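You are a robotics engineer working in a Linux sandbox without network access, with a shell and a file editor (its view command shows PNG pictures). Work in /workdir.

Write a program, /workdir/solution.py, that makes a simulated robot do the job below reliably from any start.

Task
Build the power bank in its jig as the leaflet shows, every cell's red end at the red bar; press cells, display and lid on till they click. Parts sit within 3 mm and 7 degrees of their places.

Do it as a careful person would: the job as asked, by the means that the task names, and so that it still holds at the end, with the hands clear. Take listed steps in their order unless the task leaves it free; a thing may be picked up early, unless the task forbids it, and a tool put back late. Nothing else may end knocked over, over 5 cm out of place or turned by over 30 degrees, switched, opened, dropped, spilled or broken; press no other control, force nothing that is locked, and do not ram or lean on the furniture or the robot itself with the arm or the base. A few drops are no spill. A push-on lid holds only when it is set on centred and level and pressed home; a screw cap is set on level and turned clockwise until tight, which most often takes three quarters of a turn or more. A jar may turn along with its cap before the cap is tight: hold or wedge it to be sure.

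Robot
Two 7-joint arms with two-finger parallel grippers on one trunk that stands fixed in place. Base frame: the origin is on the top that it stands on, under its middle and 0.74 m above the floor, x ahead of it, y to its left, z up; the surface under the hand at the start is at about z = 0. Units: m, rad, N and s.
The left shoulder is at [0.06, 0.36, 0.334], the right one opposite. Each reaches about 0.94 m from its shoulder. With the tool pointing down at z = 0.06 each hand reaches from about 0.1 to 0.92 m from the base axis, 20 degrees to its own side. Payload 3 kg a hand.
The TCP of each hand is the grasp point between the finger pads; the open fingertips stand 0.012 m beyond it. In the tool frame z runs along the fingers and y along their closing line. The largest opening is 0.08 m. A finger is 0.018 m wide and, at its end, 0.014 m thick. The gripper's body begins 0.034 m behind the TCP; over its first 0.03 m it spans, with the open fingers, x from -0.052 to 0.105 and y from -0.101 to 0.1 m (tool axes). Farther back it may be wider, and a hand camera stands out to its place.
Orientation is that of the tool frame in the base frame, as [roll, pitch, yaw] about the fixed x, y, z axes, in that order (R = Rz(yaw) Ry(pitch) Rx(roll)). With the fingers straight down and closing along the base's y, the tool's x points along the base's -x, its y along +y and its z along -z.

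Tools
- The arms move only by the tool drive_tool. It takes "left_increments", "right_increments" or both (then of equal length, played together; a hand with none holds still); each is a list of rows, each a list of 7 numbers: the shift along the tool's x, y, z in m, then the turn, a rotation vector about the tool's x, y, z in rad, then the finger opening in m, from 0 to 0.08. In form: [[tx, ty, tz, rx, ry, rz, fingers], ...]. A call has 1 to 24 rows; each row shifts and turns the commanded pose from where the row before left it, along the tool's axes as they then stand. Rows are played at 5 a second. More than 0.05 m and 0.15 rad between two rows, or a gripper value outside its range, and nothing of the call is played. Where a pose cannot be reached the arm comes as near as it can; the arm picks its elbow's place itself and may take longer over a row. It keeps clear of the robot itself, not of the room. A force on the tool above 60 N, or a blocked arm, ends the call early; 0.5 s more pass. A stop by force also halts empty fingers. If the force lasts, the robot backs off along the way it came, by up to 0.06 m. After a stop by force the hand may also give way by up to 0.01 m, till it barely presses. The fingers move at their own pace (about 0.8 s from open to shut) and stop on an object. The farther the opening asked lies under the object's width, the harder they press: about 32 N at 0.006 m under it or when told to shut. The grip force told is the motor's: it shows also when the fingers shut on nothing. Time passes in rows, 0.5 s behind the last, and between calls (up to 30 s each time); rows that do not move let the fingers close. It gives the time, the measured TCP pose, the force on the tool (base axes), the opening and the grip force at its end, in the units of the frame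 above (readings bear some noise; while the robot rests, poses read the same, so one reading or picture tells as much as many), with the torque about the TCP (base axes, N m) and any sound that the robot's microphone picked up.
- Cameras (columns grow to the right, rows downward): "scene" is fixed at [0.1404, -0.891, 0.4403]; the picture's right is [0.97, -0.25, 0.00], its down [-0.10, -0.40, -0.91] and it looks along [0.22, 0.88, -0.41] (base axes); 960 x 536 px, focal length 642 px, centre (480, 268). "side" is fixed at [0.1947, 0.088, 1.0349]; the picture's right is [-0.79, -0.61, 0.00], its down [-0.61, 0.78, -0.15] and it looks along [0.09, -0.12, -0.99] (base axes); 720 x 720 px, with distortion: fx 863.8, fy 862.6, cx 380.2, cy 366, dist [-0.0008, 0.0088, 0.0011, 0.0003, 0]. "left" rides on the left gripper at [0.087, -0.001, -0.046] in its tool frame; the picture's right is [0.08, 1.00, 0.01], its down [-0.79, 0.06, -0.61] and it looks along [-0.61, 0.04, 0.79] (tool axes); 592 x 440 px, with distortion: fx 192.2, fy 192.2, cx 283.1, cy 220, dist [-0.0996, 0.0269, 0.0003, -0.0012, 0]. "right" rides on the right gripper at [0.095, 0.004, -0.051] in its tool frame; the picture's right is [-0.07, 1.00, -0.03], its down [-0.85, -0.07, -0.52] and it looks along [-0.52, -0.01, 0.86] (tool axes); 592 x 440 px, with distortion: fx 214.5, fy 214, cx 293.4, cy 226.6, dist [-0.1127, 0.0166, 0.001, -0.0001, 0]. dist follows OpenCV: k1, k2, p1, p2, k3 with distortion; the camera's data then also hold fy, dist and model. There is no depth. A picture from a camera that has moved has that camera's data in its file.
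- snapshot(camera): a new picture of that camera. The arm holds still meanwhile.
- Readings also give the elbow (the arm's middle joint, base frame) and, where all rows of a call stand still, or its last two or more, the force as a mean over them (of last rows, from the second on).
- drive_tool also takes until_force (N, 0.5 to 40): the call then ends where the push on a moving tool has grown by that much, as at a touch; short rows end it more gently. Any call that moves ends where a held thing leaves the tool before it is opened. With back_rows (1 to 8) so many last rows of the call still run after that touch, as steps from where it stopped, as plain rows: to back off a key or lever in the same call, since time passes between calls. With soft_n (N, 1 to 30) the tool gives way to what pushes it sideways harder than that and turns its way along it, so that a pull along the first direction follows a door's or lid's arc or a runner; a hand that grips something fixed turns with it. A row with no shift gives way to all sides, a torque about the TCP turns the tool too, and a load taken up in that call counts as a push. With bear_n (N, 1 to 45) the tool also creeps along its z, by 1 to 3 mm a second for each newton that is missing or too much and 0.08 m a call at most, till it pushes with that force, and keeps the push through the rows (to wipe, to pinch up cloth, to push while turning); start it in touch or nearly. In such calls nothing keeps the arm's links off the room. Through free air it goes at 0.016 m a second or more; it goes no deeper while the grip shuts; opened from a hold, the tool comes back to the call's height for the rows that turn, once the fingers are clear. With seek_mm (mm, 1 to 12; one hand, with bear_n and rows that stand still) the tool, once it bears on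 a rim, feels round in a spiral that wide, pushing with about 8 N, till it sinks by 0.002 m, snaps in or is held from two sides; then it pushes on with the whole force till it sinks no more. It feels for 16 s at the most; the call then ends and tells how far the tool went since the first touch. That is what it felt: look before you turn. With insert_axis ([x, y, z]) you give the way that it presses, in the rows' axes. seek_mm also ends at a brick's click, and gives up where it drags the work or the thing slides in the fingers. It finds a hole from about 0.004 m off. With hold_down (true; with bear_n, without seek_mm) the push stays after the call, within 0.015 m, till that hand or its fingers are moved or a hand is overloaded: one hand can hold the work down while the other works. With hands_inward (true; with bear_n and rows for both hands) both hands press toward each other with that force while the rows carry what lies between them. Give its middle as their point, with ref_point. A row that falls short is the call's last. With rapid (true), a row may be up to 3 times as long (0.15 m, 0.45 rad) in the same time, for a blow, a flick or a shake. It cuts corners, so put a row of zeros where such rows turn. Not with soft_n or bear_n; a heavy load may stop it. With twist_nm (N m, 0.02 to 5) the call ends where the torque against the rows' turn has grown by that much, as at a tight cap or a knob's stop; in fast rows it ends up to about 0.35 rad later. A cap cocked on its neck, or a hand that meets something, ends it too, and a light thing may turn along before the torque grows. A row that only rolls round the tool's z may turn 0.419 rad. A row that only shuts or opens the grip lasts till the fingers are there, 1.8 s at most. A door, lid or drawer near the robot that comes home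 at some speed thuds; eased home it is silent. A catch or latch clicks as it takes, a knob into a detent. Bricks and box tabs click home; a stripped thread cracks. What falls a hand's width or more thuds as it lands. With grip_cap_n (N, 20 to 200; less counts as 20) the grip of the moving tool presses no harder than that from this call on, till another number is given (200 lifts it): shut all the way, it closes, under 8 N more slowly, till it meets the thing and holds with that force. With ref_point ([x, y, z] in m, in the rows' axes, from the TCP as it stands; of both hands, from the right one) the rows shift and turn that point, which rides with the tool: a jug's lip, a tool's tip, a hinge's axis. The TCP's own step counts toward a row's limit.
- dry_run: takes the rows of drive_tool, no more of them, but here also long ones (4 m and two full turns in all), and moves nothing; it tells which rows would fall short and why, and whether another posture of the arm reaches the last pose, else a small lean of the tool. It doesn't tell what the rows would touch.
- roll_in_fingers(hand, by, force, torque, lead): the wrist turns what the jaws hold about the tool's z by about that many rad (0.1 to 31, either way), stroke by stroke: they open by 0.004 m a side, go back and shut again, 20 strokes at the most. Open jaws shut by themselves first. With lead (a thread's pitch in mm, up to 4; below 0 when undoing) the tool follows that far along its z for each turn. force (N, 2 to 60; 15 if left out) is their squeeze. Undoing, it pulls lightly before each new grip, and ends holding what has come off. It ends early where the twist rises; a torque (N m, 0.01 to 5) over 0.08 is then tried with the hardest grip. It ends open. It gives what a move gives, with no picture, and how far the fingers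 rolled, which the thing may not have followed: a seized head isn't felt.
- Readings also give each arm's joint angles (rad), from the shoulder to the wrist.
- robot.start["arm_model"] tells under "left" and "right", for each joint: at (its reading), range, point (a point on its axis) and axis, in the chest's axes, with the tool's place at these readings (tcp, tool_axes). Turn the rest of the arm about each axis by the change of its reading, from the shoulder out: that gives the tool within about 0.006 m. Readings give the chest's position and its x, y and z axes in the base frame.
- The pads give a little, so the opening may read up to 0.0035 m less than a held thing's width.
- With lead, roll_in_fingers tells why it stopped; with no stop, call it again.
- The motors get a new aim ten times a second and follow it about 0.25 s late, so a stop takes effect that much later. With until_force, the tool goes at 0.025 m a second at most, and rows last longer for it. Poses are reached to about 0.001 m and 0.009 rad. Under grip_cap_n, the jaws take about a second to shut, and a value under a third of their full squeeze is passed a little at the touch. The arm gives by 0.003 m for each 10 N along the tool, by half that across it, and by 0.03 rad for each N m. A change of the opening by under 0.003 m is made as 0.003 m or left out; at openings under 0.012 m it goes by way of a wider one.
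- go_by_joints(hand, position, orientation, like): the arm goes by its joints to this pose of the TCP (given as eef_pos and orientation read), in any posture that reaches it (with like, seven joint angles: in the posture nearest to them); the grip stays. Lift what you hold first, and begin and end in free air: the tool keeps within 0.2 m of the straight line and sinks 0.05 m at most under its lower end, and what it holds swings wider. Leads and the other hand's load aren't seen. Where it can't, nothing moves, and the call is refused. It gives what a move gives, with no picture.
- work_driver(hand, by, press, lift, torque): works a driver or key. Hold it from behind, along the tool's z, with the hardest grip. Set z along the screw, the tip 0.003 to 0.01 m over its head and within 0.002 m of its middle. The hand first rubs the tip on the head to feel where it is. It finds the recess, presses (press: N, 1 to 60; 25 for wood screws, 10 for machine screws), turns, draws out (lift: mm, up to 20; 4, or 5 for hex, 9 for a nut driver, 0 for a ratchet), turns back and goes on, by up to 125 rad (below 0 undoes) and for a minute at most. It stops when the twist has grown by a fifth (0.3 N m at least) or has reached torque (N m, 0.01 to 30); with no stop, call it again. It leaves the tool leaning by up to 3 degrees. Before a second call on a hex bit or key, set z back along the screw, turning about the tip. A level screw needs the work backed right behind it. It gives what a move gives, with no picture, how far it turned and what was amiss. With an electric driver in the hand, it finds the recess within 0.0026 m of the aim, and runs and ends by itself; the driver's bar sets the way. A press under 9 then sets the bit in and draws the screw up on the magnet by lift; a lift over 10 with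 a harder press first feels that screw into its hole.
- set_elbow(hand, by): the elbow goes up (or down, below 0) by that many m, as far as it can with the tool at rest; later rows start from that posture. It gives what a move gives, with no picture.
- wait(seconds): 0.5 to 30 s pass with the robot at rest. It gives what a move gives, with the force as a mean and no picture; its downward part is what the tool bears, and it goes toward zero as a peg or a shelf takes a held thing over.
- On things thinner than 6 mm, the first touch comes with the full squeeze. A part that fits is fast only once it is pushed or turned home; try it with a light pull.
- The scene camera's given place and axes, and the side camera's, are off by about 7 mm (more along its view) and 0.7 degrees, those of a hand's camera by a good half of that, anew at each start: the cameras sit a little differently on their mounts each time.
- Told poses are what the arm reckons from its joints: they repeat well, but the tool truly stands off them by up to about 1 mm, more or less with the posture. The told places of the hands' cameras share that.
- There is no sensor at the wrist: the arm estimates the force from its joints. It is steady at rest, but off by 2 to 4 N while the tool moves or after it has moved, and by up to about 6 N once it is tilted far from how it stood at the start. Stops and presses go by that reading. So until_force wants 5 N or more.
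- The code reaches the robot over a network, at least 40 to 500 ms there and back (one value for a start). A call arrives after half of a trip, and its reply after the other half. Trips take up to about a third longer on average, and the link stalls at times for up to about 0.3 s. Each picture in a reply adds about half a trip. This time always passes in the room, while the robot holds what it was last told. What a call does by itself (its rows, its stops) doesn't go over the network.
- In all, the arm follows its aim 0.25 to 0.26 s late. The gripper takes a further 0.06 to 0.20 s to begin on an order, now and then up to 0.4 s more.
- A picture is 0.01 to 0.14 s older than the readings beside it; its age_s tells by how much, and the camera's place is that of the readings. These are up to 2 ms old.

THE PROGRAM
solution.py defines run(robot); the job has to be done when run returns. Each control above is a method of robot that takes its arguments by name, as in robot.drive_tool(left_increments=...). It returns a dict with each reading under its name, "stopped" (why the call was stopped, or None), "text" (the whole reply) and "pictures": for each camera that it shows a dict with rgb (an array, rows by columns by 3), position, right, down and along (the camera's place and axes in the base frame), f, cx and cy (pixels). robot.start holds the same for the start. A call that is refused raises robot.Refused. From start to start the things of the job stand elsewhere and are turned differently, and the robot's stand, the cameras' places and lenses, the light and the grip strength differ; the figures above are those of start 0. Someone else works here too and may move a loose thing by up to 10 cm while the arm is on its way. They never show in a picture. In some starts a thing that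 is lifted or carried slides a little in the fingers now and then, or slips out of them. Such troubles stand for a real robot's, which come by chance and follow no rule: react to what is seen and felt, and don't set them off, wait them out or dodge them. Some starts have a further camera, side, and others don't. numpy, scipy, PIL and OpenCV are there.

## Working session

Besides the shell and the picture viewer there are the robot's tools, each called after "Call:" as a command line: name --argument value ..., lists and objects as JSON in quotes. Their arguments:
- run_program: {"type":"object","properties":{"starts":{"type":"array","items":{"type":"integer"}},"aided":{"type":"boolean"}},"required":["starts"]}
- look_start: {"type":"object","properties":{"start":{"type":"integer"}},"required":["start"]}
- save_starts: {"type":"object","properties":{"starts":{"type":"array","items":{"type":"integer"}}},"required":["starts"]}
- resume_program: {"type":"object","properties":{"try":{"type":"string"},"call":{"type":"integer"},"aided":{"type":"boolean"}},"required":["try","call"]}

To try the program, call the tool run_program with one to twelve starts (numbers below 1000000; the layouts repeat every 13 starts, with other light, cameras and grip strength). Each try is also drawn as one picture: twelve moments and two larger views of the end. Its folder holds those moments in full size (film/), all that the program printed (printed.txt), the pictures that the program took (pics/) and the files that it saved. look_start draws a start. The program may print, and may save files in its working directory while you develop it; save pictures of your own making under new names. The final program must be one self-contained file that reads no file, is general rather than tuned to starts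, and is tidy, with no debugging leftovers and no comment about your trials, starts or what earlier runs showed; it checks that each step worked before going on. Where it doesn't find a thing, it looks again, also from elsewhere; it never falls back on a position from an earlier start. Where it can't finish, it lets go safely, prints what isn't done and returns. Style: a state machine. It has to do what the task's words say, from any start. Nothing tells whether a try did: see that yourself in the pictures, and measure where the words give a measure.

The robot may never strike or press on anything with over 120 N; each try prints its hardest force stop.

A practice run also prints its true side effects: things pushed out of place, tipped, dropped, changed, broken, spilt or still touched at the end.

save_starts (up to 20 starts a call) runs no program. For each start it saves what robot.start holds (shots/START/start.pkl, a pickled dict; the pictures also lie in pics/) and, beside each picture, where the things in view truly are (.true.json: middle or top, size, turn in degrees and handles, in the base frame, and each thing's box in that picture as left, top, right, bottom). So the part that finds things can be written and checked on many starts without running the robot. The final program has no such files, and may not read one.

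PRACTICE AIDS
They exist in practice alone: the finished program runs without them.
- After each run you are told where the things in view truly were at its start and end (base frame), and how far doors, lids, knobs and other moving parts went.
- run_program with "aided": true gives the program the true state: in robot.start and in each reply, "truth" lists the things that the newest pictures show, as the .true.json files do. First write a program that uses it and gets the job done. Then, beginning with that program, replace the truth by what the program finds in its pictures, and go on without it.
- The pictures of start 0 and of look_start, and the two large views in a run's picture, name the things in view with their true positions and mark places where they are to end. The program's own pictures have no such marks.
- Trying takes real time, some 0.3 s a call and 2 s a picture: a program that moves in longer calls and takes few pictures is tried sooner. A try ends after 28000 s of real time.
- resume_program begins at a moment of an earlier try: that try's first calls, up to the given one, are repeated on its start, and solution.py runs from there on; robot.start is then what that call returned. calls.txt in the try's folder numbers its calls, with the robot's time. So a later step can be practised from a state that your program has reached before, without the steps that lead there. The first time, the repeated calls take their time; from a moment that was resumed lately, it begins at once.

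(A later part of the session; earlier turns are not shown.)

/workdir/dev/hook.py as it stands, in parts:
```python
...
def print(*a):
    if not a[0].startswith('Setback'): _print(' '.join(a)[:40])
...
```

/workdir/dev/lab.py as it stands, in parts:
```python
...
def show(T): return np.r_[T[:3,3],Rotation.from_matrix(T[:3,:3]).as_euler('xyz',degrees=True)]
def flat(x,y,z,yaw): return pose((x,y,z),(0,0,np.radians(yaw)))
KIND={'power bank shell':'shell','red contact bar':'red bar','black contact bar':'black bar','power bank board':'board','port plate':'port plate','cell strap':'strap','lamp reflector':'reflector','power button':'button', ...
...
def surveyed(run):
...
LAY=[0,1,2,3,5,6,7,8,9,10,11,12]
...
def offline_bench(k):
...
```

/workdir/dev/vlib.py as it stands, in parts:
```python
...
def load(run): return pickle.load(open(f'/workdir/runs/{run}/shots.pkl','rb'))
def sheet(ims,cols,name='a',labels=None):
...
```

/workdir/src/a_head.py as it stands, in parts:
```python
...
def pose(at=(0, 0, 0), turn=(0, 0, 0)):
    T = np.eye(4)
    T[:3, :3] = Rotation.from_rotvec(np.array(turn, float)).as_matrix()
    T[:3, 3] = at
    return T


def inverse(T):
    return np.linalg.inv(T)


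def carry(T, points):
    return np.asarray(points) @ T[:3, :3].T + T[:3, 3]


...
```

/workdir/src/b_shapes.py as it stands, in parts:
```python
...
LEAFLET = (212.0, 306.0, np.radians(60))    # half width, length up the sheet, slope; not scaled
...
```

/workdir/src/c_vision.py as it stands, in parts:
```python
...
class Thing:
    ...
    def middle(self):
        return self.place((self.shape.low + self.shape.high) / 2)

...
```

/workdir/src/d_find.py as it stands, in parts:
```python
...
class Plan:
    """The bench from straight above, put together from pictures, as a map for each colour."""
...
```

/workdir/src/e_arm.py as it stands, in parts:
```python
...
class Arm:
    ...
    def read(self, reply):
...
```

```bash
cd /workdir && cat src/c_vision.py; ls runs | tail -30; ls dev v | head -120
```

```text
# ----------------------------------------------------------------------- cameras and edge fitting

MOUNT_DOUBT = np.r_[6.0, 6.0, 9.0, 0.015, 0.015, 0.015, np.full(7, 0.0007)]  # shift, turn, joint zeros
READING_DOUBT = np.r_[np.full(3, 0.06), np.full(3, 0.0002)]
EDGE_DOUBT = 0.6    # px
GAMMA = 1.6         # blur spreads light evenly, not pixel values
FAINT = 0.07        # weakest contrast that counts as an edge


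def finger_boxes(gap):
    """Boxes that fill the two fingers, in tool axes."""
    pieces = ((9, 0, 15.2, -6.5, 12), (9, 6, 20, -14, -6.5), (9, 11, 26, -24, -14), (11, 11, 26.5, -36, -24))
    return np.array([np.sort([(-x, side * (gap / 2 + near), top), (x, side * (gap / 2 + far), end)], axis=0)
                     for x, near, far, top, end in pieces for side in (1, -1)])


PALM_BOX = np.array([[(-30.0, -104, -110), (30, 104, -32)]])


def crossed(points, eye, boxes):
    """Which of the lines of sight from the points to the eye pass through one of the boxes."""
    way = eye - points
    way = np.where(np.abs(way) < 1e-6, 1e-6, way)[:, None]
    a, b = (boxes[:, 0] - points[:, None]) / way, (boxes[:, 1] - points[:, None]) / way
    enters, leaves = np.minimum(a, b).max(-1), np.maximum(a, b).min(-1)
    return ((enters < leaves) & (leaves > 0) & (enters < 1)).any(1)


class Rig:
    """An arm's joints and hand camera, with the measured errors of the camera's mount and the joints' zeros."""

    def __init__(self, model, chest):
        self.model, self.chest = model, chest
        self.camera = np.eye(4)     # in tool axes
        self.error = np.zeros(13)
        self.balance = np.ones(3, np.float32)

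    def joint_lines(self, joints):
        T, axes, points = self.chest, [], []
        for axis, point, turn in zip(self.model["axis"], self.model["point"], np.subtract(joints, self.model["at"])):
            axis, point = unit(np.array(axis)), 1000 * np.array(point)
            axes.append(T[:3, :3] @ axis)
            points.append(carry(T, point))
            T = T @ pose(point, axis * turn) @ pose(-point)
        return np.array(axes), np.array(points)

    def joint_effect(self, joints, at):
        """How a pose at this place shifts and turns with each joint."""
        axes, points = self.joint_lines(joints)
        return np.c_[np.cross(axes, at - points), axes].T

    def true_pose(self, told, joints):
        return nudged(told, self.joint_effect(joints, told[:3, 3]) @ self.error[6:])


class View:
    """A picture from a hand camera."""

    def __init__(self, picture, rig, joints, gap):
        self.rig, self.joints, self.gap = rig, joints, gap
        self.raw = picture["rgb"]
        self.focus = np.array([picture["f"], picture.get("fy", picture["f"])])
        self.centre = np.array([picture["cx"], picture["cy"]]) - 0.5
        self.lens = np.array(picture.get("dist", np.zeros(5)), float)
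        self.size = np.array(self.raw.shape[1::-1])
        axes = Rotation.from_matrix(np.c_[picture["right"], picture["down"], picture["along"]])
        self.told = pose(1000 * np.array(picture["position"]), axes.as_rotvec())
        self.effect = np.c_[np.kron(np.eye(2), self.told[:3, :3]), rig.joint_effect(joints, self.told[:3, 3])]
        self.develop()
        self.correct()

    def develop(self):
        self.rgb = cv2.GaussianBlur(self.raw * self.rig.balance, (0, 0), 0.6)

    def correct(self):
        self.pose = nudged(self.told, self.effect @ self.rig.error)
        self.eye = self.pose[:3, 3]
        self.tool = self.rig.true_pose(self.told @ inverse(self.rig.camera), self.joints)

    def project(self, points):
        """Pixels of the points, and which of them lie in the picture."""
        local = (points - self.eye) @ self.pose[:3, :3]
        x, y = np.clip(np.moveaxis(local[..., :2] / np.maximum(local[..., 2:], 1), -1, 0), -4, 4)
        k1, k2, p1, p2, k3 = self.lens
        r = x * x + y * y
        bulge = 1 + r * (k1 + r * (k2 + r * k3))
        pixels = np.stack([x * bulge + 2 * p1 * x * y + p2 * (r + 2 * x * x),
                           y * bulge + 2 * p2 * x * y + p1 * (r + 2 * y * y)], -1) * self.focus + self.centre
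        unfolded = (r < 4) & (1 + r * (3 * k1 + r * (5 * k2 + r * 7 * k3)) > 0.3)
        return pixels, (local[..., 2] > 20) & unfolded & ((pixels > 4) & (pixels < self.size - 5)).all(-1)

    def rays(self, pixels):
        """Lines of sight through the pixels, in the camera's axes."""
        matrix = np.array([[self.focus[0], 0, self.centre[0]], [0, self.focus[1], self.centre[1]], [0, 0, 1]])
        flat = cv2.undistortPointsIter(np.array(pixels, float).reshape(-1, 1, 2), matrix, self.lens,
                                       None, None, (3, 40, 1e-6)).reshape(-1, 2)
        return unit(np.c_[flat, np.ones(len(flat))])

    def colours(self, pixels):
        return cv2.remap(self.rgb, pixels.astype(np.float32), None, cv2.INTER_CUBIC, borderMode=cv2.BORDER_REPLICATE)

    def behind_gripper(self, points, margin=1.5):
        to_tool = inverse(self.tool)
        boxes = np.r_[finger_boxes(self.gap), PALM_BOX] + margin * np.array([[-1], [1]])
        return crossed(carry(to_tool, points), carry(to_tool, self.eye), boxes)

    def covered(self, grid):
        """The same for a fine grid of places."""
        coarse = grid[::4, ::4]
        hidden = self.behind_gripper(coarse.reshape(-1, 3), 4).reshape(coarse.shape[:2])
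        return np.kron(hidden, np.ones((4, 4), bool))[:grid.shape[0], :grid.shape[1]]


class Thing:
    def __init__(self, kind, at, scale):
        self.kind, self.pose, self.scale = kind, at, scale
        self.shape = SHAPES[kind]

    def place(self, points):
        return carry(self.pose, self.scale * np.asarray(points, float))

    def local(self, points):
        return carry(inverse(self.pose), points) / self.scale

    @property
    def middle(self):
        return self.place((self.shape.low + self.shape.high) / 2)

    @property
    def radius(self):
        return self.scale * np.linalg.norm(self.shape.high - self.shape.low) / 2

    def corners(self, margin=0):
        return self.place(list(itertools.product(*zip(self.shape.low - margin, self.shape.high + margin))))

    def at(self, other_pose):
        return Thing(self.kind, other_pose, self.scale)

    def distances(self, points):
        """How far each point lies outside the thing; below 0 inside it."""
        local = self.local(points)[:, None]
        beyond = np.maximum(self.shape.solids[:, 0] - local, local - self.shape.solids[:, 1])
        return self.scale * (np.linalg.norm(np.maximum(beyond, 0), axis=-1) + np.minimum(beyond.max(-1), 0)).min(1)

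    def hides(self, points, eye, margin):
        return crossed(self.local(points), self.local(eye), self.shape.solids + margin * np.array([[-1], [1]]))


def tints(rgb):
    """How white, black, red, blue, green and yellow the colours are."""
    r, g, b = np.moveaxis(rgb, -1, 0)
    return np.stack([rgb.min(-1), -rgb.max(-1), r - 1.25 * g, 1.5 * (b - g), 2 * g - 1.3 * r - 1.7 * b, r - b])


def edges_in_view(thing, view, others):
    """The thing's edge points that nothing hides, their colours, their pixels and the way out across each."""
    point, tangent, out, colour = thing.shape.seen_from(thing.local(view.eye))
    placed = thing.place(point)
    pixel, shows = view.project(placed)
    across = unit(view.project(thing.place(point + 0.1 * tangent))[0] - pixel)[:, ::-1] * (1, -1)
    across *= np.where(dot(across, view.project(thing.place(point + 0.1 * out))[0] - pixel) < 0, -1, 1)[:, None]
    if shows.any():
        shows &= ~view.behind_gripper(placed) & ~thing.hides(placed, view.eye, -0.35)
        for other in others:
            if other is not thing and np.linalg.norm(other.middle - thing.middle) < other.radius + thing.radius + 60:
                shows &= ~other.hides(placed, view.eye, 0.3)
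    return point[shows], colour[shows], pixel[shows], across[shows]


class Edges:
    """A thing's edge points as a picture shows them, each looked for within reach px of where it should be."""

    def __init__(self, thing, view, reach, others=()):
        self.thing, self.view = thing, view
        self.point, self.colour, pixel, across = edges_in_view(thing, view, others)
        self.count, self.contrast, self.plane = len(pixel), np.zeros(0), np.zeros((0, 3))
        if self.count:
            along = across[:, ::-1] * (-1, 1)
            offset = self.search(pixel, along, across, reach + 2 * thing.shape.glints)
            pixel = pixel + (offset - thing.shape.glints * np.median(offset).clip(-1.5, 3))[:, None] * across
            plane = np.cross(view.rays(pixel), view.rays(pixel + along))
            self.plane = plane / (dot(plane, view.rays(pixel + across)) + 1e-12)[:, None]

    def search(self, pixel, along, across, reach):
        """Offsets of the edges: the face's colour picks each one, and the step in colour there pins it down."""
        offsets = np.arange(-round(2 * reach) - 6, round(2 * reach) + 7) / 2
        line = pixel[:, None] + offsets[:, None] * across[:, None]
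        rgb = sum(self.view.colours(line + aside * along[:, None]) for aside in (-0.7, 0, 0.7)) / 3
        each = np.arange(self.count)
        tint = tints(rgb)[self.colour, each]
        drop = (tint[:, :-6] + tint[:, 1:-5] - tint[:, 5:-1] - tint[:, 6:])[:, 3:-3] / 2
        best = np.argmax(drop * np.exp(-0.5 * (offsets[6:-6] / reach) ** 2), 1) + 6
        inside, outside = rgb[each, best - 3], rgb[each, best + 3]
        self.contrast = drop[each, best - 6] / (np.maximum(inside, outside).max(-1) + 25)
        rgb = np.maximum(rgb, 0) ** GAMMA
        change = rgb[each, best - 3] - rgb[each, best + 3]
        change = change + 2 * change.mean(-1, keepdims=True)
        slope = np.pad(dot(rgb[:, :-2] - rgb[:, 2:], change[:, None]), ((0, 0), (1, 1)))
        best = best + np.argmax(slope[each[:, None], best[:, None] + np.arange(-2, 3)], 1) - 2
        before, peak, after = (slope[each, best + k] for k in (-1, 0, 1))
        self.contrast[(before > peak) | (after > peak)] = 0
        return offsets[best] + np.clip(0.25 * (after - before) / np.maximum(2 * peak - before - after, 1e-6), -0.5, 0.5)

    def errors(self):
        """For each point: how many px it lies off its edge, how that grows with its place, and the place."""
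        placed = self.thing.place(self.point)
        sight = placed - self.view.eye
        distance = np.linalg.norm(sight, axis=1, keepdims=True)
        gradient = self.plane @ self.view.pose[:3, :3].T / distance
        return dot(gradient, sight), gradient, placed

    def weights(self, error, tolerance):
        trust = np.clip((self.contrast - FAINT / 2) / (3 * FAINT), 0, 1)
        return trust / (1 + (error / tolerance) ** 2) ** 2 / EDGE_DOUBT ** 2

    def agree(self, tolerance=0.8):
        return (np.abs(self.errors()[0]) < tolerance) & (self.contrast > FAINT)


def sensitivity(gradient, placed, pivot):
    return np.c_[gradient, np.cross(placed - pivot, gradient)]


def stiffness(shift, turn, axes=np.eye(3)):
    """How firmly a pose is believed, from the doubt in its shifts along and turns about the given axes."""
    frame = np.kron(np.eye(2), axes)
    return frame @ np.diag(1 / np.r_[shift, turn] ** 2.0) @ frame.T


def agreement(thing, views, others=()):
    """The share of the thing's visible edge points that the pictures bear out, and how many there are."""
    found = np.concatenate([Edges(thing, view, 2, others).agree() for view in views])
    return found.sum() / (len(found) + 2), len(found)


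def slide(thing, views, steps, others=()):
    """Nudges the thing by that one of the steps at which its edges show best."""
    total = np.zeros(len(steps))
    for view in views:
        point, colour, pixel, across = edges_in_view(thing, view, others)
        placed = thing.place(point)
        moves = [np.broadcast_to(way, placed.shape) for way in (X, Y, Z)]
        moves += [np.cross(way, placed - thing.pose[:3, 3]) for way in (X, Y, Z)]
        effect = np.stack([view.project(placed + 0.01 * move)[0] - pixel for move in moves], 1) / 0.01
        at = np.float32(pixel[:, None]) + np.float32(steps) @ np.float32(effect)
        images = tints(view.rgb)
        for own in np.unique(colour):
            inside, outside = (cv2.remap(images[own], at[colour == own] + np.float32(side * across[colour == own, None]),
                                         None, cv2.INTER_LINEAR, borderMode=cv2.BORDER_REPLICATE) for side in (-1, 1))
            total += np.tanh((inside - outside) / 40).sum(0)
    thing.pose = nudged(thing.pose, steps[np.argmax(total - 1e-3 * np.abs(steps).sum(1))])


def lattice(*spans):
    """Every combination of evenly spread values; each span is (largest value, count to each side)."""
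    return np.array(list(itertools.product(*(np.linspace(-most, most, 2 * count + 1) for most, count in spans))))


def fit(thing, views, belief, expected=None, others=(), reaches=(5, 3, 1.5, 1.5)):
    """Moves the thing till its edges lie on the pictures'. Returns how firmly they hold it there."""
    expected = thing.pose if expected is None else expected
    for reach in reaches:
        found = [Edges(thing, view, reach, others) for view in views]
        for tolerance in (reach, 0.6 * reach, 0.4 * reach):
            firmness, pull = belief.copy(), belief @ difference(thing.pose, expected)
            for edges in found:
                error, gradient, placed = edges.errors()
                rows = sensitivity(gradient, placed, thing.pose[:3, 3])
                weighted = rows.T * edges.weights(error, tolerance) / max(1, reach / 1.5) ** 2 / (1 + edges.count / 60)
                firmness += weighted @ rows
                pull += weighted @ error
            thing.pose = nudged(thing.pose, -np.linalg.solve(firmness, pull))
    return firmness


def calibrate_by_edges(things, views, rigs, reaches=(3, 2, 1.5, 1.5)):
    """Refines the rigs' errors, the things' poses and their common scale together. The first thing lies level."""
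    first = 13 * len(rigs) + 1
    size = first + 6 * len(things)
    doubt = np.r_[np.tile(MOUNT_DOUBT, len(rigs)), 0.02, np.tile([3, 3, 3, 0.03, 0.03, 0.03], len(things))]
    tilt = slice(first + 3, first + 5)
    doubt[tilt] = 3e-4
    for reach in reaches:
        firmness, pull = np.diag(1 / doubt ** 2), np.zeros(size)
        pull[tilt] = np.cross(Z, things[0].pose[:3, 2])[:2] / doubt[tilt] ** 2
        pull[:first - 1] = np.concatenate([rig.error / MOUNT_DOUBT ** 2 for rig in rigs])
        for view in views:
            joint = np.diag(np.r_[np.zeros(size), 1 / READING_DOUBT ** 2, 0])
            for index, thing in enumerate(things):
                edges = Edges(thing, view, reach, things)
                error, gradient, placed = edges.errors()
                camera = -sensitivity(gradient, placed, view.eye)
                rows = np.c_[camera @ view.effect, dot(gradient, placed - thing.pose[:3, 3]) / thing.scale,
                             sensitivity(gradient, placed, thing.pose[:3, 3]), camera, error]
                slots = np.r_[13 * rigs.index(view.rig) + np.arange(13), first - 1,
                              first + 6 * index + np.arange(6), size + np.arange(7)]
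                joint[np.ix_(slots, slots)] += rows.T * edges.weights(error, 0.4 * reach) @ rows
            own = slice(size, size + 6)
            joint -= joint[:, own] @ np.linalg.solve(joint[own, own], joint[own])
            firmness += joint[:size, :size]
            pull += joint[:size, -1]
        step = -np.linalg.solve(firmness, pull)
        for index, rig in enumerate(rigs):
            rig.error = rig.error + step[13 * index:13 * index + 13]
        for thing, own_step in zip(things, step[first:].reshape(-1, 6)):
            thing.pose, thing.scale = nudged(thing.pose, own_step), thing.scale + step[first - 1]
        for view in views:
            view.correct()


def plan_view(view, height, grain, radius):
    """The picture as seen from straight above, on the level at this height: image, what is seen, places."""
    steps = np.arange(-radius, radius, grain, dtype=np.float32)
    places = np.dstack([*np.meshgrid(view.eye[0] + steps, view.eye[1] - steps), np.full((len(steps),) * 2, height)])
    pixels, seen = view.project(places)
    return view.colours(pixels), seen & ~view.covered(places), places


def landmarks(view):
    """Lines of sight, in the camera's axes, to distinct spots of a picture, and their descriptions."""
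    grain = 0.8 * view.eye[2] / view.focus[0]
    image, seen, places = plan_view(view, 0, grain, 1.5 * view.eye[2])
    grey = image.mean(-1)
    grey = np.clip(grey * 220 / np.percentile(grey[seen], 99), 0, 255).astype(np.uint8)
    spots, looks = cv2.SIFT_create(900, contrastThreshold=0.02).detectAndCompute(
        grey, cv2.erode(seen.astype(np.uint8), np.ones((9, 9))))
    small = [i for i, spot in enumerate(spots) if spot.size < 10]
    if len(small) < 3:
        return None
    at = np.array([spots[i].pt for i in small]) - 0.25
    found = places[0, 0] + grain * np.c_[at[:, 0], -at[:, 1], np.zeros(len(at))]
    return unit((found - view.eye) @ view.pose[:3, :3]), looks[small]


def meeting(eyes, rays):
    """Where pairs of lines of sight come nearest, how far along each that is, and by what angle they miss."""
    base, normal = eyes[1] - eyes[0], np.cross(rays[0], rays[1])
    lengths = np.array([dot(np.cross(base, ray), normal) for ray in rays[::-1]]) / (dot(normal, normal) + 1e-12)
    miss = dot(base, unit(normal)) / (np.hypot(*lengths) + 1e-6)
    return (eyes + lengths[..., None] * rays).mean(0), lengths, miss


def calibrate_by_landmarks(views, rigs):
    """Finds the rigs' errors from spots that show in two pictures. Returns the spots' places."""
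    marks = [landmarks(view) for view in views]
    owners, sights = [], []
    for i, j in itertools.combinations([i for i, mark in enumerate(marks) if mark], 2):
        if 50 < np.linalg.norm(views[i].eye - views[j].eye) < 300:
            for best, second in cv2.BFMatcher().knnMatch(marks[i][1], marks[j][1], k=2):
                if best.distance < min(0.75 * second.distance, 220):
                    owners.append((i, j))
                    sights.append((marks[i][0][best.queryIdx], marks[j][0][best.trainIdx]))
    owners, sights = np.array(owners, int).reshape(-1, 2).T, np.array(sights).reshape(-1, 2, 3).transpose(1, 0, 2)

    def meet(errors):
        poses = np.array([nudged(view.told, view.effect @ errors.reshape(-1, 13)[rigs.index(view.rig)])
                          for view in views])[owners]
        return meeting(poses[..., :3, 3], np.einsum("knij,knj->kni", poses[..., :3, :3], sights))

    errors, doubt = np.concatenate([rig.error for rig in rigs]), np.tile(MOUNT_DOUBT, len(rigs))
    for tolerance in np.geomspace(0.03, 0.0015, 12):
        places, lengths, miss = meet(errors)
        sound = (lengths.min(0) > 100) & (lengths.max(0) < 600) & (places[:, 2] > -40)
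        rows = np.array([(meet(errors + 1e-3 * step)[2] - miss) * 1e3 for step in np.diag(doubt)]).T
        weighted = rows.T * sound / (1 + (miss / tolerance) ** 2) ** 2 / (3 * tolerance) ** 2
        errors = errors - doubt * np.linalg.solve(weighted @ rows + np.eye(len(doubt)), weighted @ miss + errors / doubt)
    for rig, error in zip(rigs, errors.reshape(-1, 13)):
        rig.error = error
    for view in views:
        view.correct()
    places, _, miss = meet(errors)
    return places[sound & (np.abs(miss) < 0.002)]


def balance_colours(rig, views):
    """Takes the palest things that a camera has seen for white."""
    own = [view for view in views if view.rig is rig]
    rgb = np.concatenate([cv2.resize(view.raw, (74, 55), interpolation=cv2.INTER_AREA).reshape(-1, 3) for view in own])
    rgb = rgb[rgb.max(1) < 245]
    white = rgb[rgb.min(1) >= np.percentile(rgb.min(1), 90)].mean(0)
    rig.balance = (180 / white).astype(np.float32)
    for view in own:
        view.develop()
002_start4
003_start4
004_start4
005_start0
005_start1
005_start10
005_start11
005_start12
005_start2
005_start3
005_start5
005_start6
005_start7
005_start8
005_start9
007_start4
008_start4
009_start4
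010_start4
011_start4
012_start0
012_start4
012_start5
013_start0
013_start11
013_start12
013_start4
013_start5
013_start8
dev:
ba0.py
ba1.py
cal004.pkl
cams004.pkl
dims.py
ed.py
hook.py
lab.py
m0.py
t1.py
t10.py
t2.py
t3.py
t4.py
t5.py
t6.py
t7.py
t8.py
t9.py
tracks.pkl
vlib.py
x1.py
x2.py
x3.py
x4.py
xlib.py

v:
a.png
b.png
side0.png
side1.png
side2.png
```

```bash
cd /workdir && ls runs/013_start11 | head -40 && cat runs/013_start11/log.txt | cut -c1-200 | head -90; ls runs/013_start11/film runs/013_start11/*.png
```

```text
calls.txt
film
film.png
log.txt
pics
printed.txt
rigs.pkl
solution.py
state118.pkl
state147.pkl
state181.pkl
state211.pkl
state248.pkl
state280.pkl
state326.pkl
state365.pkl
state405.pkl
state422.pkl
state475.pkl
state520.pkl
state540.pkl
state552.pkl
state595.pkl
state628.pkl
state669.pkl
state703.pkl
state737.pkl
state782.pkl
views.pkl
  scale 0.9875 level -6.20 missing [] [('leaflet', array([513.,  44.])), ('beyond', array([ 521., -496.]))] [292.86   6.25   1.7   -0.     0.   -88.42]
== step 0 shell call 118 t 259
    sight [124, 127] [-0.38  0.07 -0.1  -0.    0.   -0.03] [0.99 0.96] foot 0.15
    sight [124, 127, 130] [ 0.07 -0.    0.05 -0.   -0.    0.  ] [0.99 0.95 0.99] foot 0.20
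    home 1 [-0.19  0.48 -0.11 -0.98 -2.41  0.73]
  approach left grip 25 at -13 cost 0.4 drop 0.0 [398.  29.  12.] [-0.    0.   -3.22] [ 0.    0.   -3.11]
    [132] feel [-0.07  0.29  0.21] z 12.63 F [-0.3  2.2  2.6] gap 28.50
  grasp gap-width -1.29 hold [ -0.12  12.75 -18.67  -0.09   0.    89.94]
  bring hold change [ 0.    0.02 -0.    0.   -0.   -0.  ]
    [139] stopped in row 4 (left hand): the held thing left the tool; the commanded pose is now the measured one
  !! insert [139] the left arm was stopped: stopped in row 4 (left hand): the held thing left the tool; the commanded pose is now the measured one
  recover -> check
    verdict [0.74 0.99] [-0.56  0.21  0.16 -0.16  0.14  0.09]
== step 1 red bar call 147 t 291
    [148] dry left hand would fall short: row 3, 4, 5, 6, 7 (row 3: joint 3 at its end (1 is at the shoulder); short by 0.182 m and 0.733 rad; another posture of the arm reaches the last pose)
    sight [152, 155] [-0.34 -0.41  1.47 -0.   -0.   -0.02] [0.96 0.91] foot 3.86
    sight [152, 155, 158] [-0.01 -0.1   0.04  0.    0.    0.08] [0.96 0.9  0.64] foot 3.91
    home 1 [ 0.09  0.07  0.05  3.26 -1.81  2.87]
  approach left grip 2 at -54 cost 2.7 drop 0.0 [461. 278.  23.] [-0.25 -0.01 -1.54] [-0.25 -0.01 -1.54]
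    [160] feel [-0.46 -0.16  0.03] z 22.89 F [-1.2  2.6  1.1] gap 14.00
  grasp gap-width -1.27 hold [ 48.4   -0.05 -38.04   0.    14.2   -0.16]
  bring hold change [-0.13 -0.05  0.   -0.    0.    0.08]
    home 4 [ 0.57 -0.28  0.35  1.96  0.26  0.88]
    [172] feel [ 0.28  0.21 -0.07] z 28.57 F [ 2.9 -0.1  1.9] gap 1.00
    base [178, 181] [ 0.1  -0.33  0.08] 0.34
    verdict [0.74 0.97] [ 0.2   0.08 -0.14 -0.03 -0.12  0.54]
== step 2 black bar call 181 t 334
    sight [185, 188] [ 0.06 -0.17  0.07  0.   -0.   -0.03] [0.94 0.95] foot 4.01
    sight [185, 188, 191] [-0.1  -0.01 -0.02 -0.   -0.   -0.01] [0.94 0.95 0.73] foot 3.99
    home 1 [ 0.11  0.02 -1.08 -4.9   0.   -2.1 ]
  approach left grip 2 at 0 cost 0.1 drop 0.0 [424. 220.  22.] [-0.   -0.   -1.54] [ 0.   -0.   -1.54]
    [193] feel [ 0.31  0.03 -0.13] z 21.70 F [-0.8  2.3  2.3] gap 14.70
  grasp gap-width -1.27 hold [ -0.42  -0.01 -23.89  -0.     0.27   0.04]
  bring hold change [ 0.01 -0.02 -0.    0.    0.    0.03]
    home 1 [ 0.17  0.19 -0.04  1.58 -1.91  0.22]
    [202] feel [ 0.18  0.2  -0.07] z 27.50 F [1.2 3.1 2.5] gap 1.00
    base [208, 211] [-0.28  0.14 -0.18] 0.93
    verdict [0.38 0.82] [-0.13 -0.15 -0.27  0.06  0.02  0.08]
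== step 3 board call 211 t 368
    sight [217, 220] [ 0.09  0.25 -0.05 -0.    0.    0.07] [0.96 0.89] foot 10.79
    sight [217, 220, 223] [ 0.   -0.13  0.06  0.   -0.    0.03] [0.93 0.94 0.86] foot 10.84
    home 2 [-0.57 -0.12 -0.09  2.69  1.33  0.48]
  approach right grip 29 at 13 cost 0.1 drop 0.0 [ 363. -171.   22.] [ 0.  -0.   1.6] [ 0.  -0.   1.6]
    [226] feel [ 0.02  0.16 -0.46] z 21.12 F [0.4 1.1 1.4] gap 34.30
  grasp gap-width -1.54 hold [ 13.02  -8.91 -16.77  -0.    -0.2  179.98]
  bring hold change [ 0.02  0.03  0.   -0.    0.    0.06]
    home 1 [-0.24  0.21  0.28 -0.76  1.11 -0.52]
    [235] feel [0.26 0.2  1.9 ] z 28.72 F [-0.2  0.2  2.4] gap 27.00
    [237] the right tool went since the first touch: [-0.0008, 0.0005, -0.0001]
    [237] seek [-0.53  0.8   1.1 ] z 27.92 F [  9.5 -11.7   9.6] gap 27.00
    [239] feel [-0.43  0.6   0.9 ] z 27.72 F [  9.2 -13.2  13.3] gap 27.00
    base [245, 248] [ 0.23 -0.46 -0.05] 0.84
    verdict [1.43 0.67] [ 0.34 -0.45  0.02  0.12  0.08 -1.52]
== step 4 port plate call 248 t 434
    sight [252, 255] [-0.16 -0.18 -0.05  0.   -0.    0.08] [0.88 0.88] foot 4.19
    sight [252, 255, 259] [ 0.03 -0.02  0.01  0.    0.   -0.  ] [0.88 0.88 0.63] foot 4.20
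    home 1 [-0.45  0.26  0.05 -0.46 -0.98  2.06]
  approach right grip 2 at 0 cost 0.6 drop 0.0 [ 244. -174.   25.] [0.  0.  1.6] [0.   0.   0.03]
    [261] feel [ 0.34 -0.36 -0.33] z 24.77 F [-1.8  0.6  1.4] gap 14.00
  grasp gap-width -1.27 hold [  0.07  -0.09 -26.79   0.02   0.   -90.07]
  bring hold change [-0.08 -0.11 -0.   -0.    0.    0.12]
    home 2 [ 0.03 -0.01 -0.2   3.15 -0.79 -3.86]
    [271] feel [0.23 0.17 0.64] z 31.10 F [ 1.6 -1.1  2.2] gap 1.00
    base [277, 280] [-0.1  -0.07  0.11] 0.92 [0.24 0.01 0.51] 0.64
    verdict [0.43 0.65] [-0.31  0.11 -0.12 -0.   -0.17 -0.05]
== step 5 cell call 280 t 469
    [283] dry left hand would fall short: row 6, 7 (row 6: the arm would meet the robot's body; short by 0.019 m and 0.0 rad; another posture of the arm reaches the last pose)
    sight [287, 290] [ 0.01 -0.14 -0.27  0.    0.    0.02] [0.67 0.74] foot 4.39
    sight [287, 290, 293] [ 0.03 -0.08  0.08  0.   -0.   -0.11] [0.65 0.72 0.83] foot 4.47
    home 2 [ 0.11 -0.01 -0.64  0.2  -0.84 -2.23]
  approach left grip 65 at 0 cost 1.1 drop 6.6 [258. 165.  20.] [ 0.   -0.   -1.55] [ 0.   -0.   -1.54]
    [296] feel [-0.18 -0.51 -0.18] z 20.20 F [0.8 2.3 1.2] gap 72.00
  grasp gap-width -1.16 hold [ -0.21   0.34 -13.54   0.    -0.01  -0.26]
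  bring hold change [-0.03  0.08 -0.    0.   -0.   -0.03]
    home 4 [ 0.81 -0.1  -0.71  0.78  1.24 -2.97]
    [308] feel [ 0.62 -0.1   0.28] z 33.09 F [2.7 2.8 4.1] gap 62.80
    [315] feel [-0.61 -0.6   9.24] z 38.88 F [-0.6  3.   0.1] gap 21.70
    [316] feel [-0.73 -0.5   0.9 ] z 37.28 F [-1.3  1.8  5.8] gap 21.50
    [317] feel [-0.53 -0.5   1.61] z 35.48 F [-1.7  0.3  6.2] gap 21.50
    [318] heard: snap
    [318] feel [-0.53 -0.5   2.61] z 33.99 F [-0.3  2.3  8.1] gap 21.50
    [319] feel [-0.43 -0.7   5.01] z 33.89 F [-2.2  3.6 20.3] gap 21.50
    base [323, 326] [ 0.17  1.12 -0.08] 0.98 [-0.01  1.05  0.1 ] 0.44
    verdict [0.53 0.59] [-0.09  0.34  0.03 -0.16  0.    0.38]
== step 6 cell call 326 t 525
    sight [330, 333] [-0.1   0.04 -0.45  0.   -0.   -0.06] [0.83 0.8 ] foot 4.43
    sight [330, 333, 336] [-0.03 -0.07 -0.1   0.   -0.   -0.06] [0.82 0.8  0.82] foot 4.33
    home 1 [-0.67 -0.28 -0.38 -6.84 -4.24  3.75]
  approach left grip 65 at 0 cost 0.8 drop 6.6 [357. 168.  20.] [ 0.   -0.   -1.54] [-0.   -0.   -1.54]
    [338] feel [ 0.24  0.52 -0.23] z 20.00 F [0.6 0.4 2. ] gap 72.00
runs/013_start11/film.png

runs/013_start11/film:
00_0s.png
01_27s.png
02_63s.png
03_113s.png
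04_165s.png
05_208s.png
06_300s.png
07_371s.png
08_507s.png
09_627s.png
10_816s.png
11_887s.png
```

View /workdir/start0/pics/000_side.png

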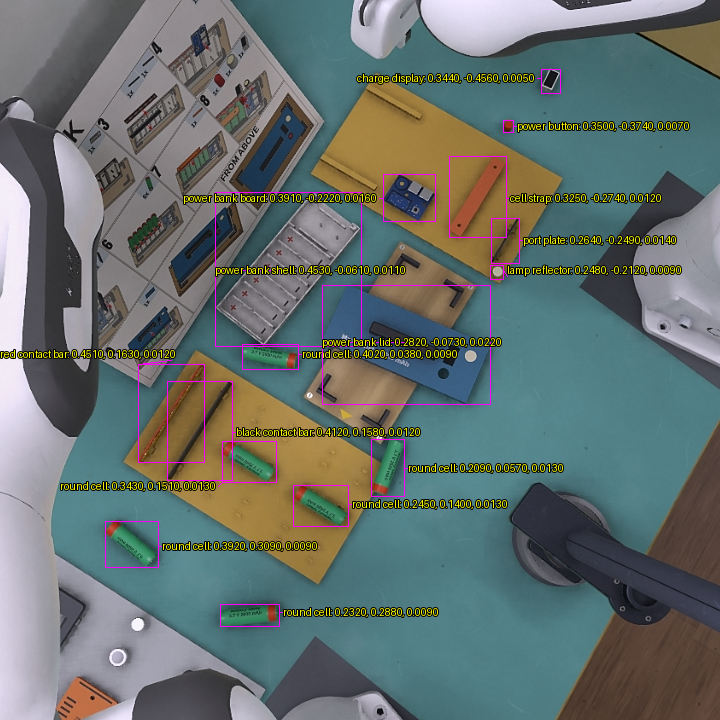

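```bash
cd /workdir/dev && cat t10.py; cat vlib.py; ls ../shots/8 ../shots/8/pics; cat ../shots/8/pics/*scene.true.json | head -60; ls ../runs/013_start8; tail -30 ../runs/013_start8/printed.txt
```

```text
exec(open('lab.py').read())
V,rigs=runviews('011')
def oth(v,t):
    o=[x for x in v.things if x.kind!=t.kind and not (v.s['hold'] is not None and x is v.part)]
    if v.s['hold'] is not None: o.append(v.part.at(v.tool@v.s['hold']))
    return o
jig=V[104].things[0]
ns=[n for n in V.S if n>80 and V.S[n]['state'] in('bring','check','press')]
sur=[n for n in V.S if n<=66]
_E=Edges
class Edges(_E):
    def __init__(s,t,v,r,o=()): _E.__init__(s,t,v,r,oth(v,t))
def rep():
    out=[]
    for n in ns:
        v=V[n]; a=jig.at(jig.pose); fit(a,[v],stiffness((1,1,.001),(1e-5,1e-5,.01)),reaches=(2,1.5,1.5)); d=difference(a.pose,jig.pose); out.append([*(d[:3]@v.tool[:3,:3])[:2],d[5]*100])
    out=np.array(out); print('mean',out.mean(0),'sd',out.std(0),'max',np.abs(out).max(0),show(jig.pose),jig.scale)
    for h in rigs: print('  ',h,rigs[h].error[:3],rigs[h].error[3:]*1000)
    # residual by edge class
    for name,vs in(('far',sur),('near',ns)):
        R={}
        for n in vs:
            e=Edges(jig,V[n],1.5); err=e.errors()[0]; ok=e.agree(1.2); p=np.abs(e.point)
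            for i in np.flatnonzero(ok):
                k='screw' if e.colour[i]==WHITE else 'plate' if e.colour[i]==RED else ('x%.0f'%p[i,0] if p[i,0] in JIG_END_STOP else 'y%.0f'%p[i,1])+('t' if p[i,2]>1 else 'b')
                R.setdefault(k,[]).append(err[i])
        print('  ',name,{k:(len(x),round(float(np.mean(x)),2),round(float(np.std(x)),2)) for k,x in sorted(R.items())})
rep()
calibrate_by_edges([jig],[V[n] for n in ns+sur],list(rigs.values()),reaches=(2,1.5,1.5,1.5,1.5))
rep()
calibrate_by_edges([jig],[V[n] for n in ns],list(rigs.values()),reaches=(2,1.5,1.5,1.5,1.5))
rep()
import numpy as np, cv2, pickle
from scipy.spatial.transform import Rotation as Rot
np.set_printoptions(precision=4, suppress=True, linewidth=200)
def load(run): return pickle.load(open(f'/workdir/runs/{run}/shots.pkl','rb'))
def sheet(ims,cols,name='a',labels=None):
    h=max(i.shape[0] for i in ims); w=max(i.shape[1] for i in ims)
    rows=(len(ims)+cols-1)//cols
    out=np.zeros((rows*h,cols*w,3),np.uint8)
    for k,i in enumerate(ims):
        if i.ndim==2: i=np.dstack([i]*3)
        i=np.ascontiguousarray(np.clip(i,0,255).astype(np.uint8))
        if labels is not None: cv2.putText(i,str(labels[k]),(3,14),0,0.5,(255,255,0),1)
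        out[k//cols*h:k//cols*h+i.shape[0],k%cols*w:k%cols*w+i.shape[1]]=i
    cv2.imwrite(f'/workdir/v/{name}.png',out[...,::-1])
def up(i,k): return cv2.resize(np.ascontiguousarray(i),None,fx=k,fy=k,interpolation=cv2.INTER_CUBIC)
../shots/8:
pics
start.pkl

../shots/8/pics:
000_left.json
000_left.png
000_left.true.json
000_right.json
000_right.png
000_right.true.json
000_scene.json
000_scene.png
000_scene.true.json
000_side.json
000_side.png
000_side.true.json
{"time_s": 0.0, "things": [{"name": "power bank shell", "centre": [0.457, -0.075, 0.008], "size": [0.199, 0.08, 0.024], "yaw": -90.0, "tilt": 0, "foot_top_z": [-0.004, 0.02], "box": [339, 264, 433, 353]}, {"name": "red contact bar", "centre": [0.525, 0.123, 0.009], "size": [0.143, 0.003, 0.018], "yaw": -95.0, "tilt": 0, "foot_top_z": [0.0, 0.018], "box": [367, 358, 398, 447]}, {"name": "black contact bar", "centre": [0.483, 0.127, 0.009], "size": [0.143, 0.003, 0.018], "yaw": -95.0, "tilt": 0, "foot_top_z": [0.0, 0.018], "box": [399, 350, 434, 436]}, {"name": "power bank board", "centre": [0.383, -0.238, 0.013], "size": [0.042, 0.055, 0.011], "yaw": -95.0, "tilt": 0, "foot_top_z": [0.007, 0.018], "box": [374, 231, 411, 251]}, {"name": "port plate", "centre": [0.245, -0.24, 0.011], "size": [0.003, 0.062, 0.022], "yaw": -5.0, "tilt": 0, "foot_top_z": [0.0, 0.022], "box": [457, 212, 470, 237]}, {"name": "cell strap", "centre": [0.303, -0.279, 0.009], "size": [0.118, 0.019, 0.002], "yaw": -95.0, "tilt": 0, "foot_top_z": [0.007, 0.01], "box": [412, 209, 441, 239]}, {"name": "lamp reflector", "centre": [0.434, -0.415, 0.001], "size": [0.016, 0.016, 0.011], "yaw": -93.0, "tilt": 0, "foot_top_z": [-0.004, 0.006], "box": [333, 208, 342, 216]}, {"name": "power button", "centre": [0.548, -0.295, 0.003], "size": [0.012, 0.012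, 0.014], "yaw": -126.0, "tilt": 0, "foot_top_z": [-0.004, 0.01], "box": [287, 247, 295, 257]}, {"name": "round cell", "centre": [0.467, 0.279, 0.005], "size": [0.019, 0.069, 0.019], "yaw": 49.0, "tilt": 36, "foot_top_z": [-0.009, 0.019], "box": [448, 463, 515, 494]}, {"name": "round cell", "centre": [0.409, 0.134, 0.01], "size": [0.019, 0.069, 0.019], "yaw": -95.0, "tilt": 4, "foot_top_z": [-0.001, 0.02], "box": [443, 361, 499, 389]}, {"name": "round cell", "centre": [0.404, 0.079, 0.01], "size": [0.019, 0.069, 0.019], "yaw": -95.0, "tilt": 4, "foot_top_z": [-0.001, 0.02], "box": [430, 336, 483, 362]}, {"name": "round cell", "centre": [0.337, 0.289, 0.005], "size": [0.019, 0.069, 0.019], "yaw": -75.0, "tilt": 9, "foot_top_z": [-0.006, 0.016], "box": [562, 419, 614, 466]}, {"name": "round cell", "centre": [0.123, 0.15, 0.005], "size": [0.019, 0.069, 0.019], "yaw": 18.0, "tilt": 9, "foot_top_z": [-0.006, 0.016], "box": [632, 307, 681, 339]}, {"name": "round cell", "centre": [0.187, 0.078, 0.005], "size": [0.019, 0.069, 0.019], "yaw": 16.0, "tilt": 45, "foot_top_z": [-0.008, 0.019], "box": [568, 293, 612, 324]}, {"name": "power bank lid", "centre": [0.26, -0.411, 0.014], "size": [0.199, 0.08, 0.031], "yaw": -57.0, "tilt": 2, "foot_top_z": [-0.004, 0.032], "box": [370, 175, 473, 214]}, {"name": "leaflet", "centre": [0.643, 0.011, 0.129], "size": [0.423, 0.194, 0.267], "yaw": -94.0, "tilt": 0, "foot_top_z": [-0.004, 0.263], "box": [149, 135, 380, 536]}]}calls.txt
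film
film.png
log.txt
pics
printed.txt
rigs.pkl
solution.py
state118.pkl
state149.pkl
state201.pkl
state234.pkl
state271.pkl
state309.pkl
state349.pkl
state391.pkl
state435.pkl
state484.pkl
state528.pkl
state572.pkl
state620.pkl
state629.pkl
state635.pkl
state639.pkl
state644.pkl
state650.pkl
views.pkl
Not done: display, reflector, button, li
```

View /workdir/runs/013_start8/film.png

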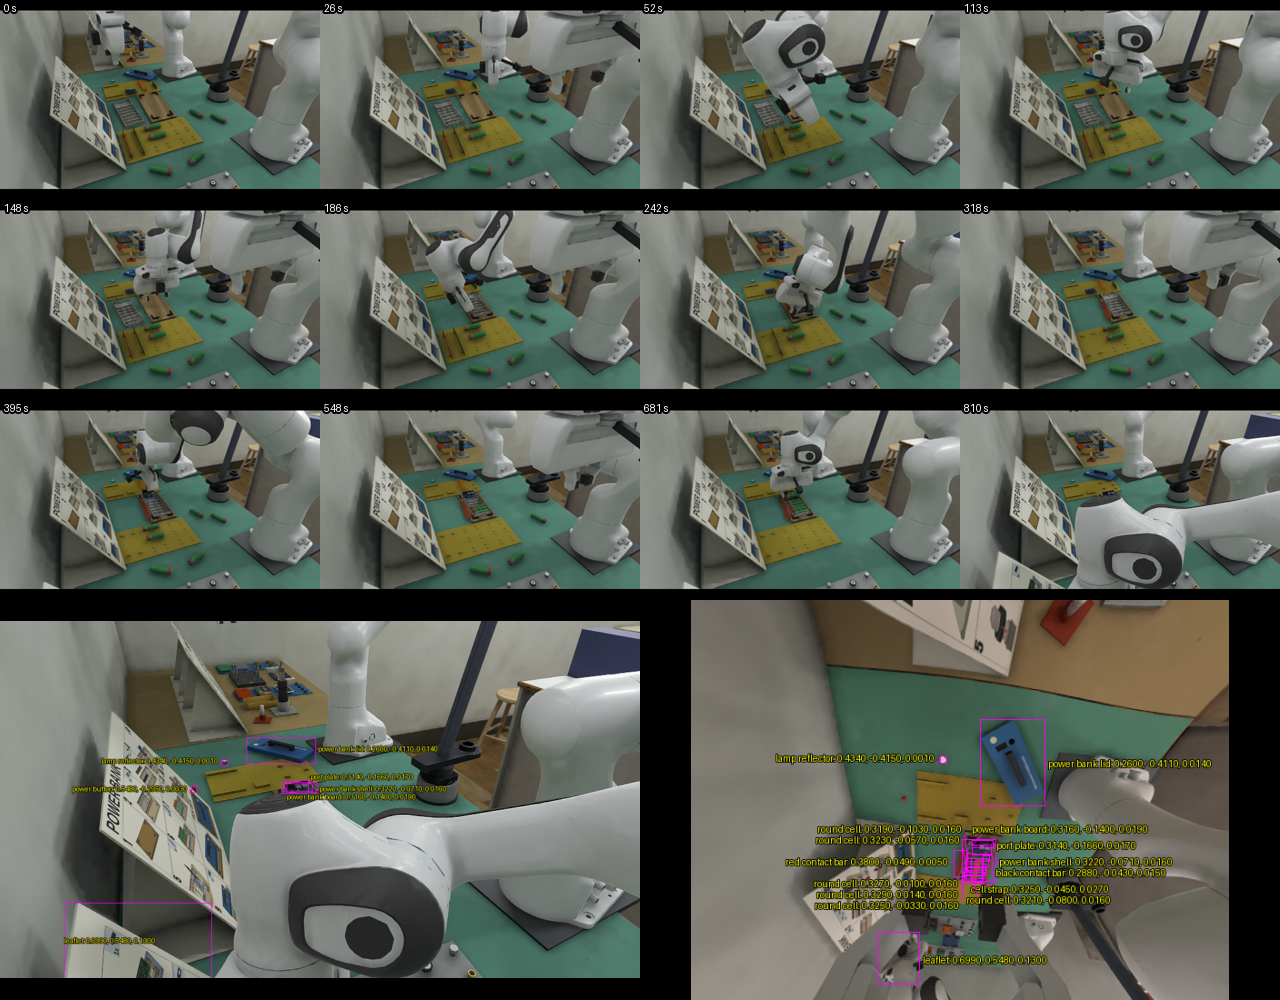

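```bash
cd /workdir/dev && cat > t9.py <<'E'
exec(open('lab.py').read())
import json
for k in range(13):
    T={}
    srcs=[json.load(open(f))['things'] for f in glob.glob(f'../shots/{k}/pics/*.true.json')]
    if k!=4: srcs+=[s.get('truth') or [] for s in load(f'005_start{k}')]
    for tr in srcs:
        for t in tr: T[(t['name'],round(t['centre'][0]*30),round(t['centre'][1]*30))]=t
    L=sorted([t for t in T.values() if t['name']=='leaflet'],key=lambda t:abs(t['centre'][1])); own=flat(*(1000*np.array(L[0]['centre'])),L[0]['yaw'])
    loc=lambda t: carry(inverse(own),1000*np.array(t['centre']))[:2].round()
    P=np.array([loc(t) for t in T.values() if t['name'] in KIND]); Q=np.array([1000*np.array(t['centre'][:2]) for t in T.values() if t['name'] in KIND])
    O=[(t['name'][:10],loc(t)[0]) for t in T.values() if t['name'] not in KIND and t['name']!='leaflet']
    print(k,np.array(L[0]['centre'][:2]),L[0]['yaw'],[(loc(t),t['size'][0],t['yaw']) for t in L[1:]],'parts',P.min(0),P.max(0),'base',Q.min(0),Q.max(0),'others',max([o for o in O if o[1]<0],key=lambda o:o[1],default=None),min([o for o in O if o[1]>0],key=lambda o:o[1],default=None))
E
python t9.py
```

```text
Traceback (most recent call last):
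  File "/workdir/dev/t9.py", line 9, in <module>
    L=sorted([t for t in T.values() if t['name']=='leaflet'],key=lambda t:abs(t['centre'][1])); own=flat(*(1000*np.array(L[0]['centre'])),L[0]['yaw'])
                                                                                                                         ~^^^
IndexError: list index out of range
```

```bash
cd /workdir/dev && sed -i "s/^    L=sorted(\(.*\)); own=/    L=sorted(\1)\n    if not L: print(k,'none',set(t['name'] for t in T.values())-set(KIND)); continue\n    own=/" t9.py && python t9.py
```

```text
0 none set()
1 none set()
2 none set()
3 none set()
4 none set()
5 none set()
6 none set()
7 none set()
8 [0.64 0.01] -94.0 [] parts [-256. -528.] [448. -73.] base [ 123. -415.] [548. 289.] others ('parts mat', np.float64(-106.0)) ('parts mat', np.float64(314.0))
9 none set()
10 none set()
11 none set()
12 none set()
```

```bash
cd /workdir/dev && cat > t9.py <<'E'
exec(open('lab.py').read())
import json
ims=[]
for k in LAY:
    b,arms=offline_bench(k); V,rigs,P,T=surveyed(f'005_start{k}')
    L=sorted([t for t in b.fixtures if t.kind=='leaflet'],key=lambda t:abs(t.pose[1,3])); own=L[0].pose@pose(turn=-LEAFLET[2]*X)
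    loc=lambda p: carry(inverse(own),p)[:2].round()
    Pp=np.array([loc(t.middle) for t in T]); Q=np.array([t.middle[:2] for t in T])
    print(k,show(own)[[0,1,5]].round(),[loc(t.pose[:3,3]) for t in b.fixtures[3:] if t is not L[0]],'jig',loc(b.jig.middle),'parts',Pp.min(0),Pp.max(0),'base',Q.min(0),Q.max(0))
    if k in(8,2,6,9):
        pl=Plan(V,6); im=np.ascontiguousarray(np.clip(pl.rgb*1.2,0,255).astype(np.uint8)[::-1,::-1]); ims.append(im)
sheet(ims,2,labels=[2,6,8,9])
E
python t9.py
```

```text
0 [517. -54. -84.] [array([-746.,    0.]), array([495.,   0.])] jig [ -13. -218.] parts [-375. -293.] [380. -41.] base [ 209. -456.] [453. 309.]
1 [ 517. -162.  -86.] [array([-732.,    3.]), array([495.,   0.])] jig [  -6. -220.] parts [-372. -442.] [339. -26.] base [  78. -523.] [491. 192.]
2 [537.  17. -94.] [array([505.,   0.])] jig [  -7. -208.] parts [-355. -406.] [337.  31.] base [ 124. -307.] [551. 386.]
3 [555. -33. -88.] [array([490.,  -0.])] jig [ -17. -219.] parts [-314. -416.] [348. -19.] base [ 134. -390.] [530. 267.]
5 [500.  30. -89.] [array([515.,   0.])] jig [   7. -207.] parts [-341. -433.] [352. -34.] base [  66. -324.] [463. 368.]
6 [506. -65. -97.] [array([-718.,    2.]), array([505.,   0.])] jig [  -4. -208.] parts [-360. -374.] [373. -59.] base [ 130. -399.] [462. 324.]
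7 [540. -25. -88.] [array([-734.,  -12.]), array([500.,   0.])] jig [  -9. -212.] parts [-330. -355.] [337. -43.] base [ 178. -371.] [491. 299.]
8 [546.  19. -94.] [array([615.,   0.])] jig [ 106. -216.] parts [-253. -432.] [451.  26.] base [ 123. -415.] [548. 289.]
9 [508. -12. -85.] [array([475.,   0.])] jig [ -39. -218.] parts [-402. -349.] [318. -41.] base [ 143. -340.] [461. 373.]
10 [466. -33. -95.] [array([505.,   0.])] jig [  -5. -209.] parts [-388. -409.] [344.  43.] base [  76. -364.] [486. 379.]
11 [513.  44. -89.] [array([545.,   0.])] jig [  35. -220.] parts [-317. -400.] [395. -47.] base [ 112. -353.] [463. 360.]
12 [526. -87. -82.] [array([-761.,   23.]), array([475.,   0.])] jig [ -39. -223.] parts [-351. -402.] [325. -45.] base [  92. -440.] [521. 233.]
```

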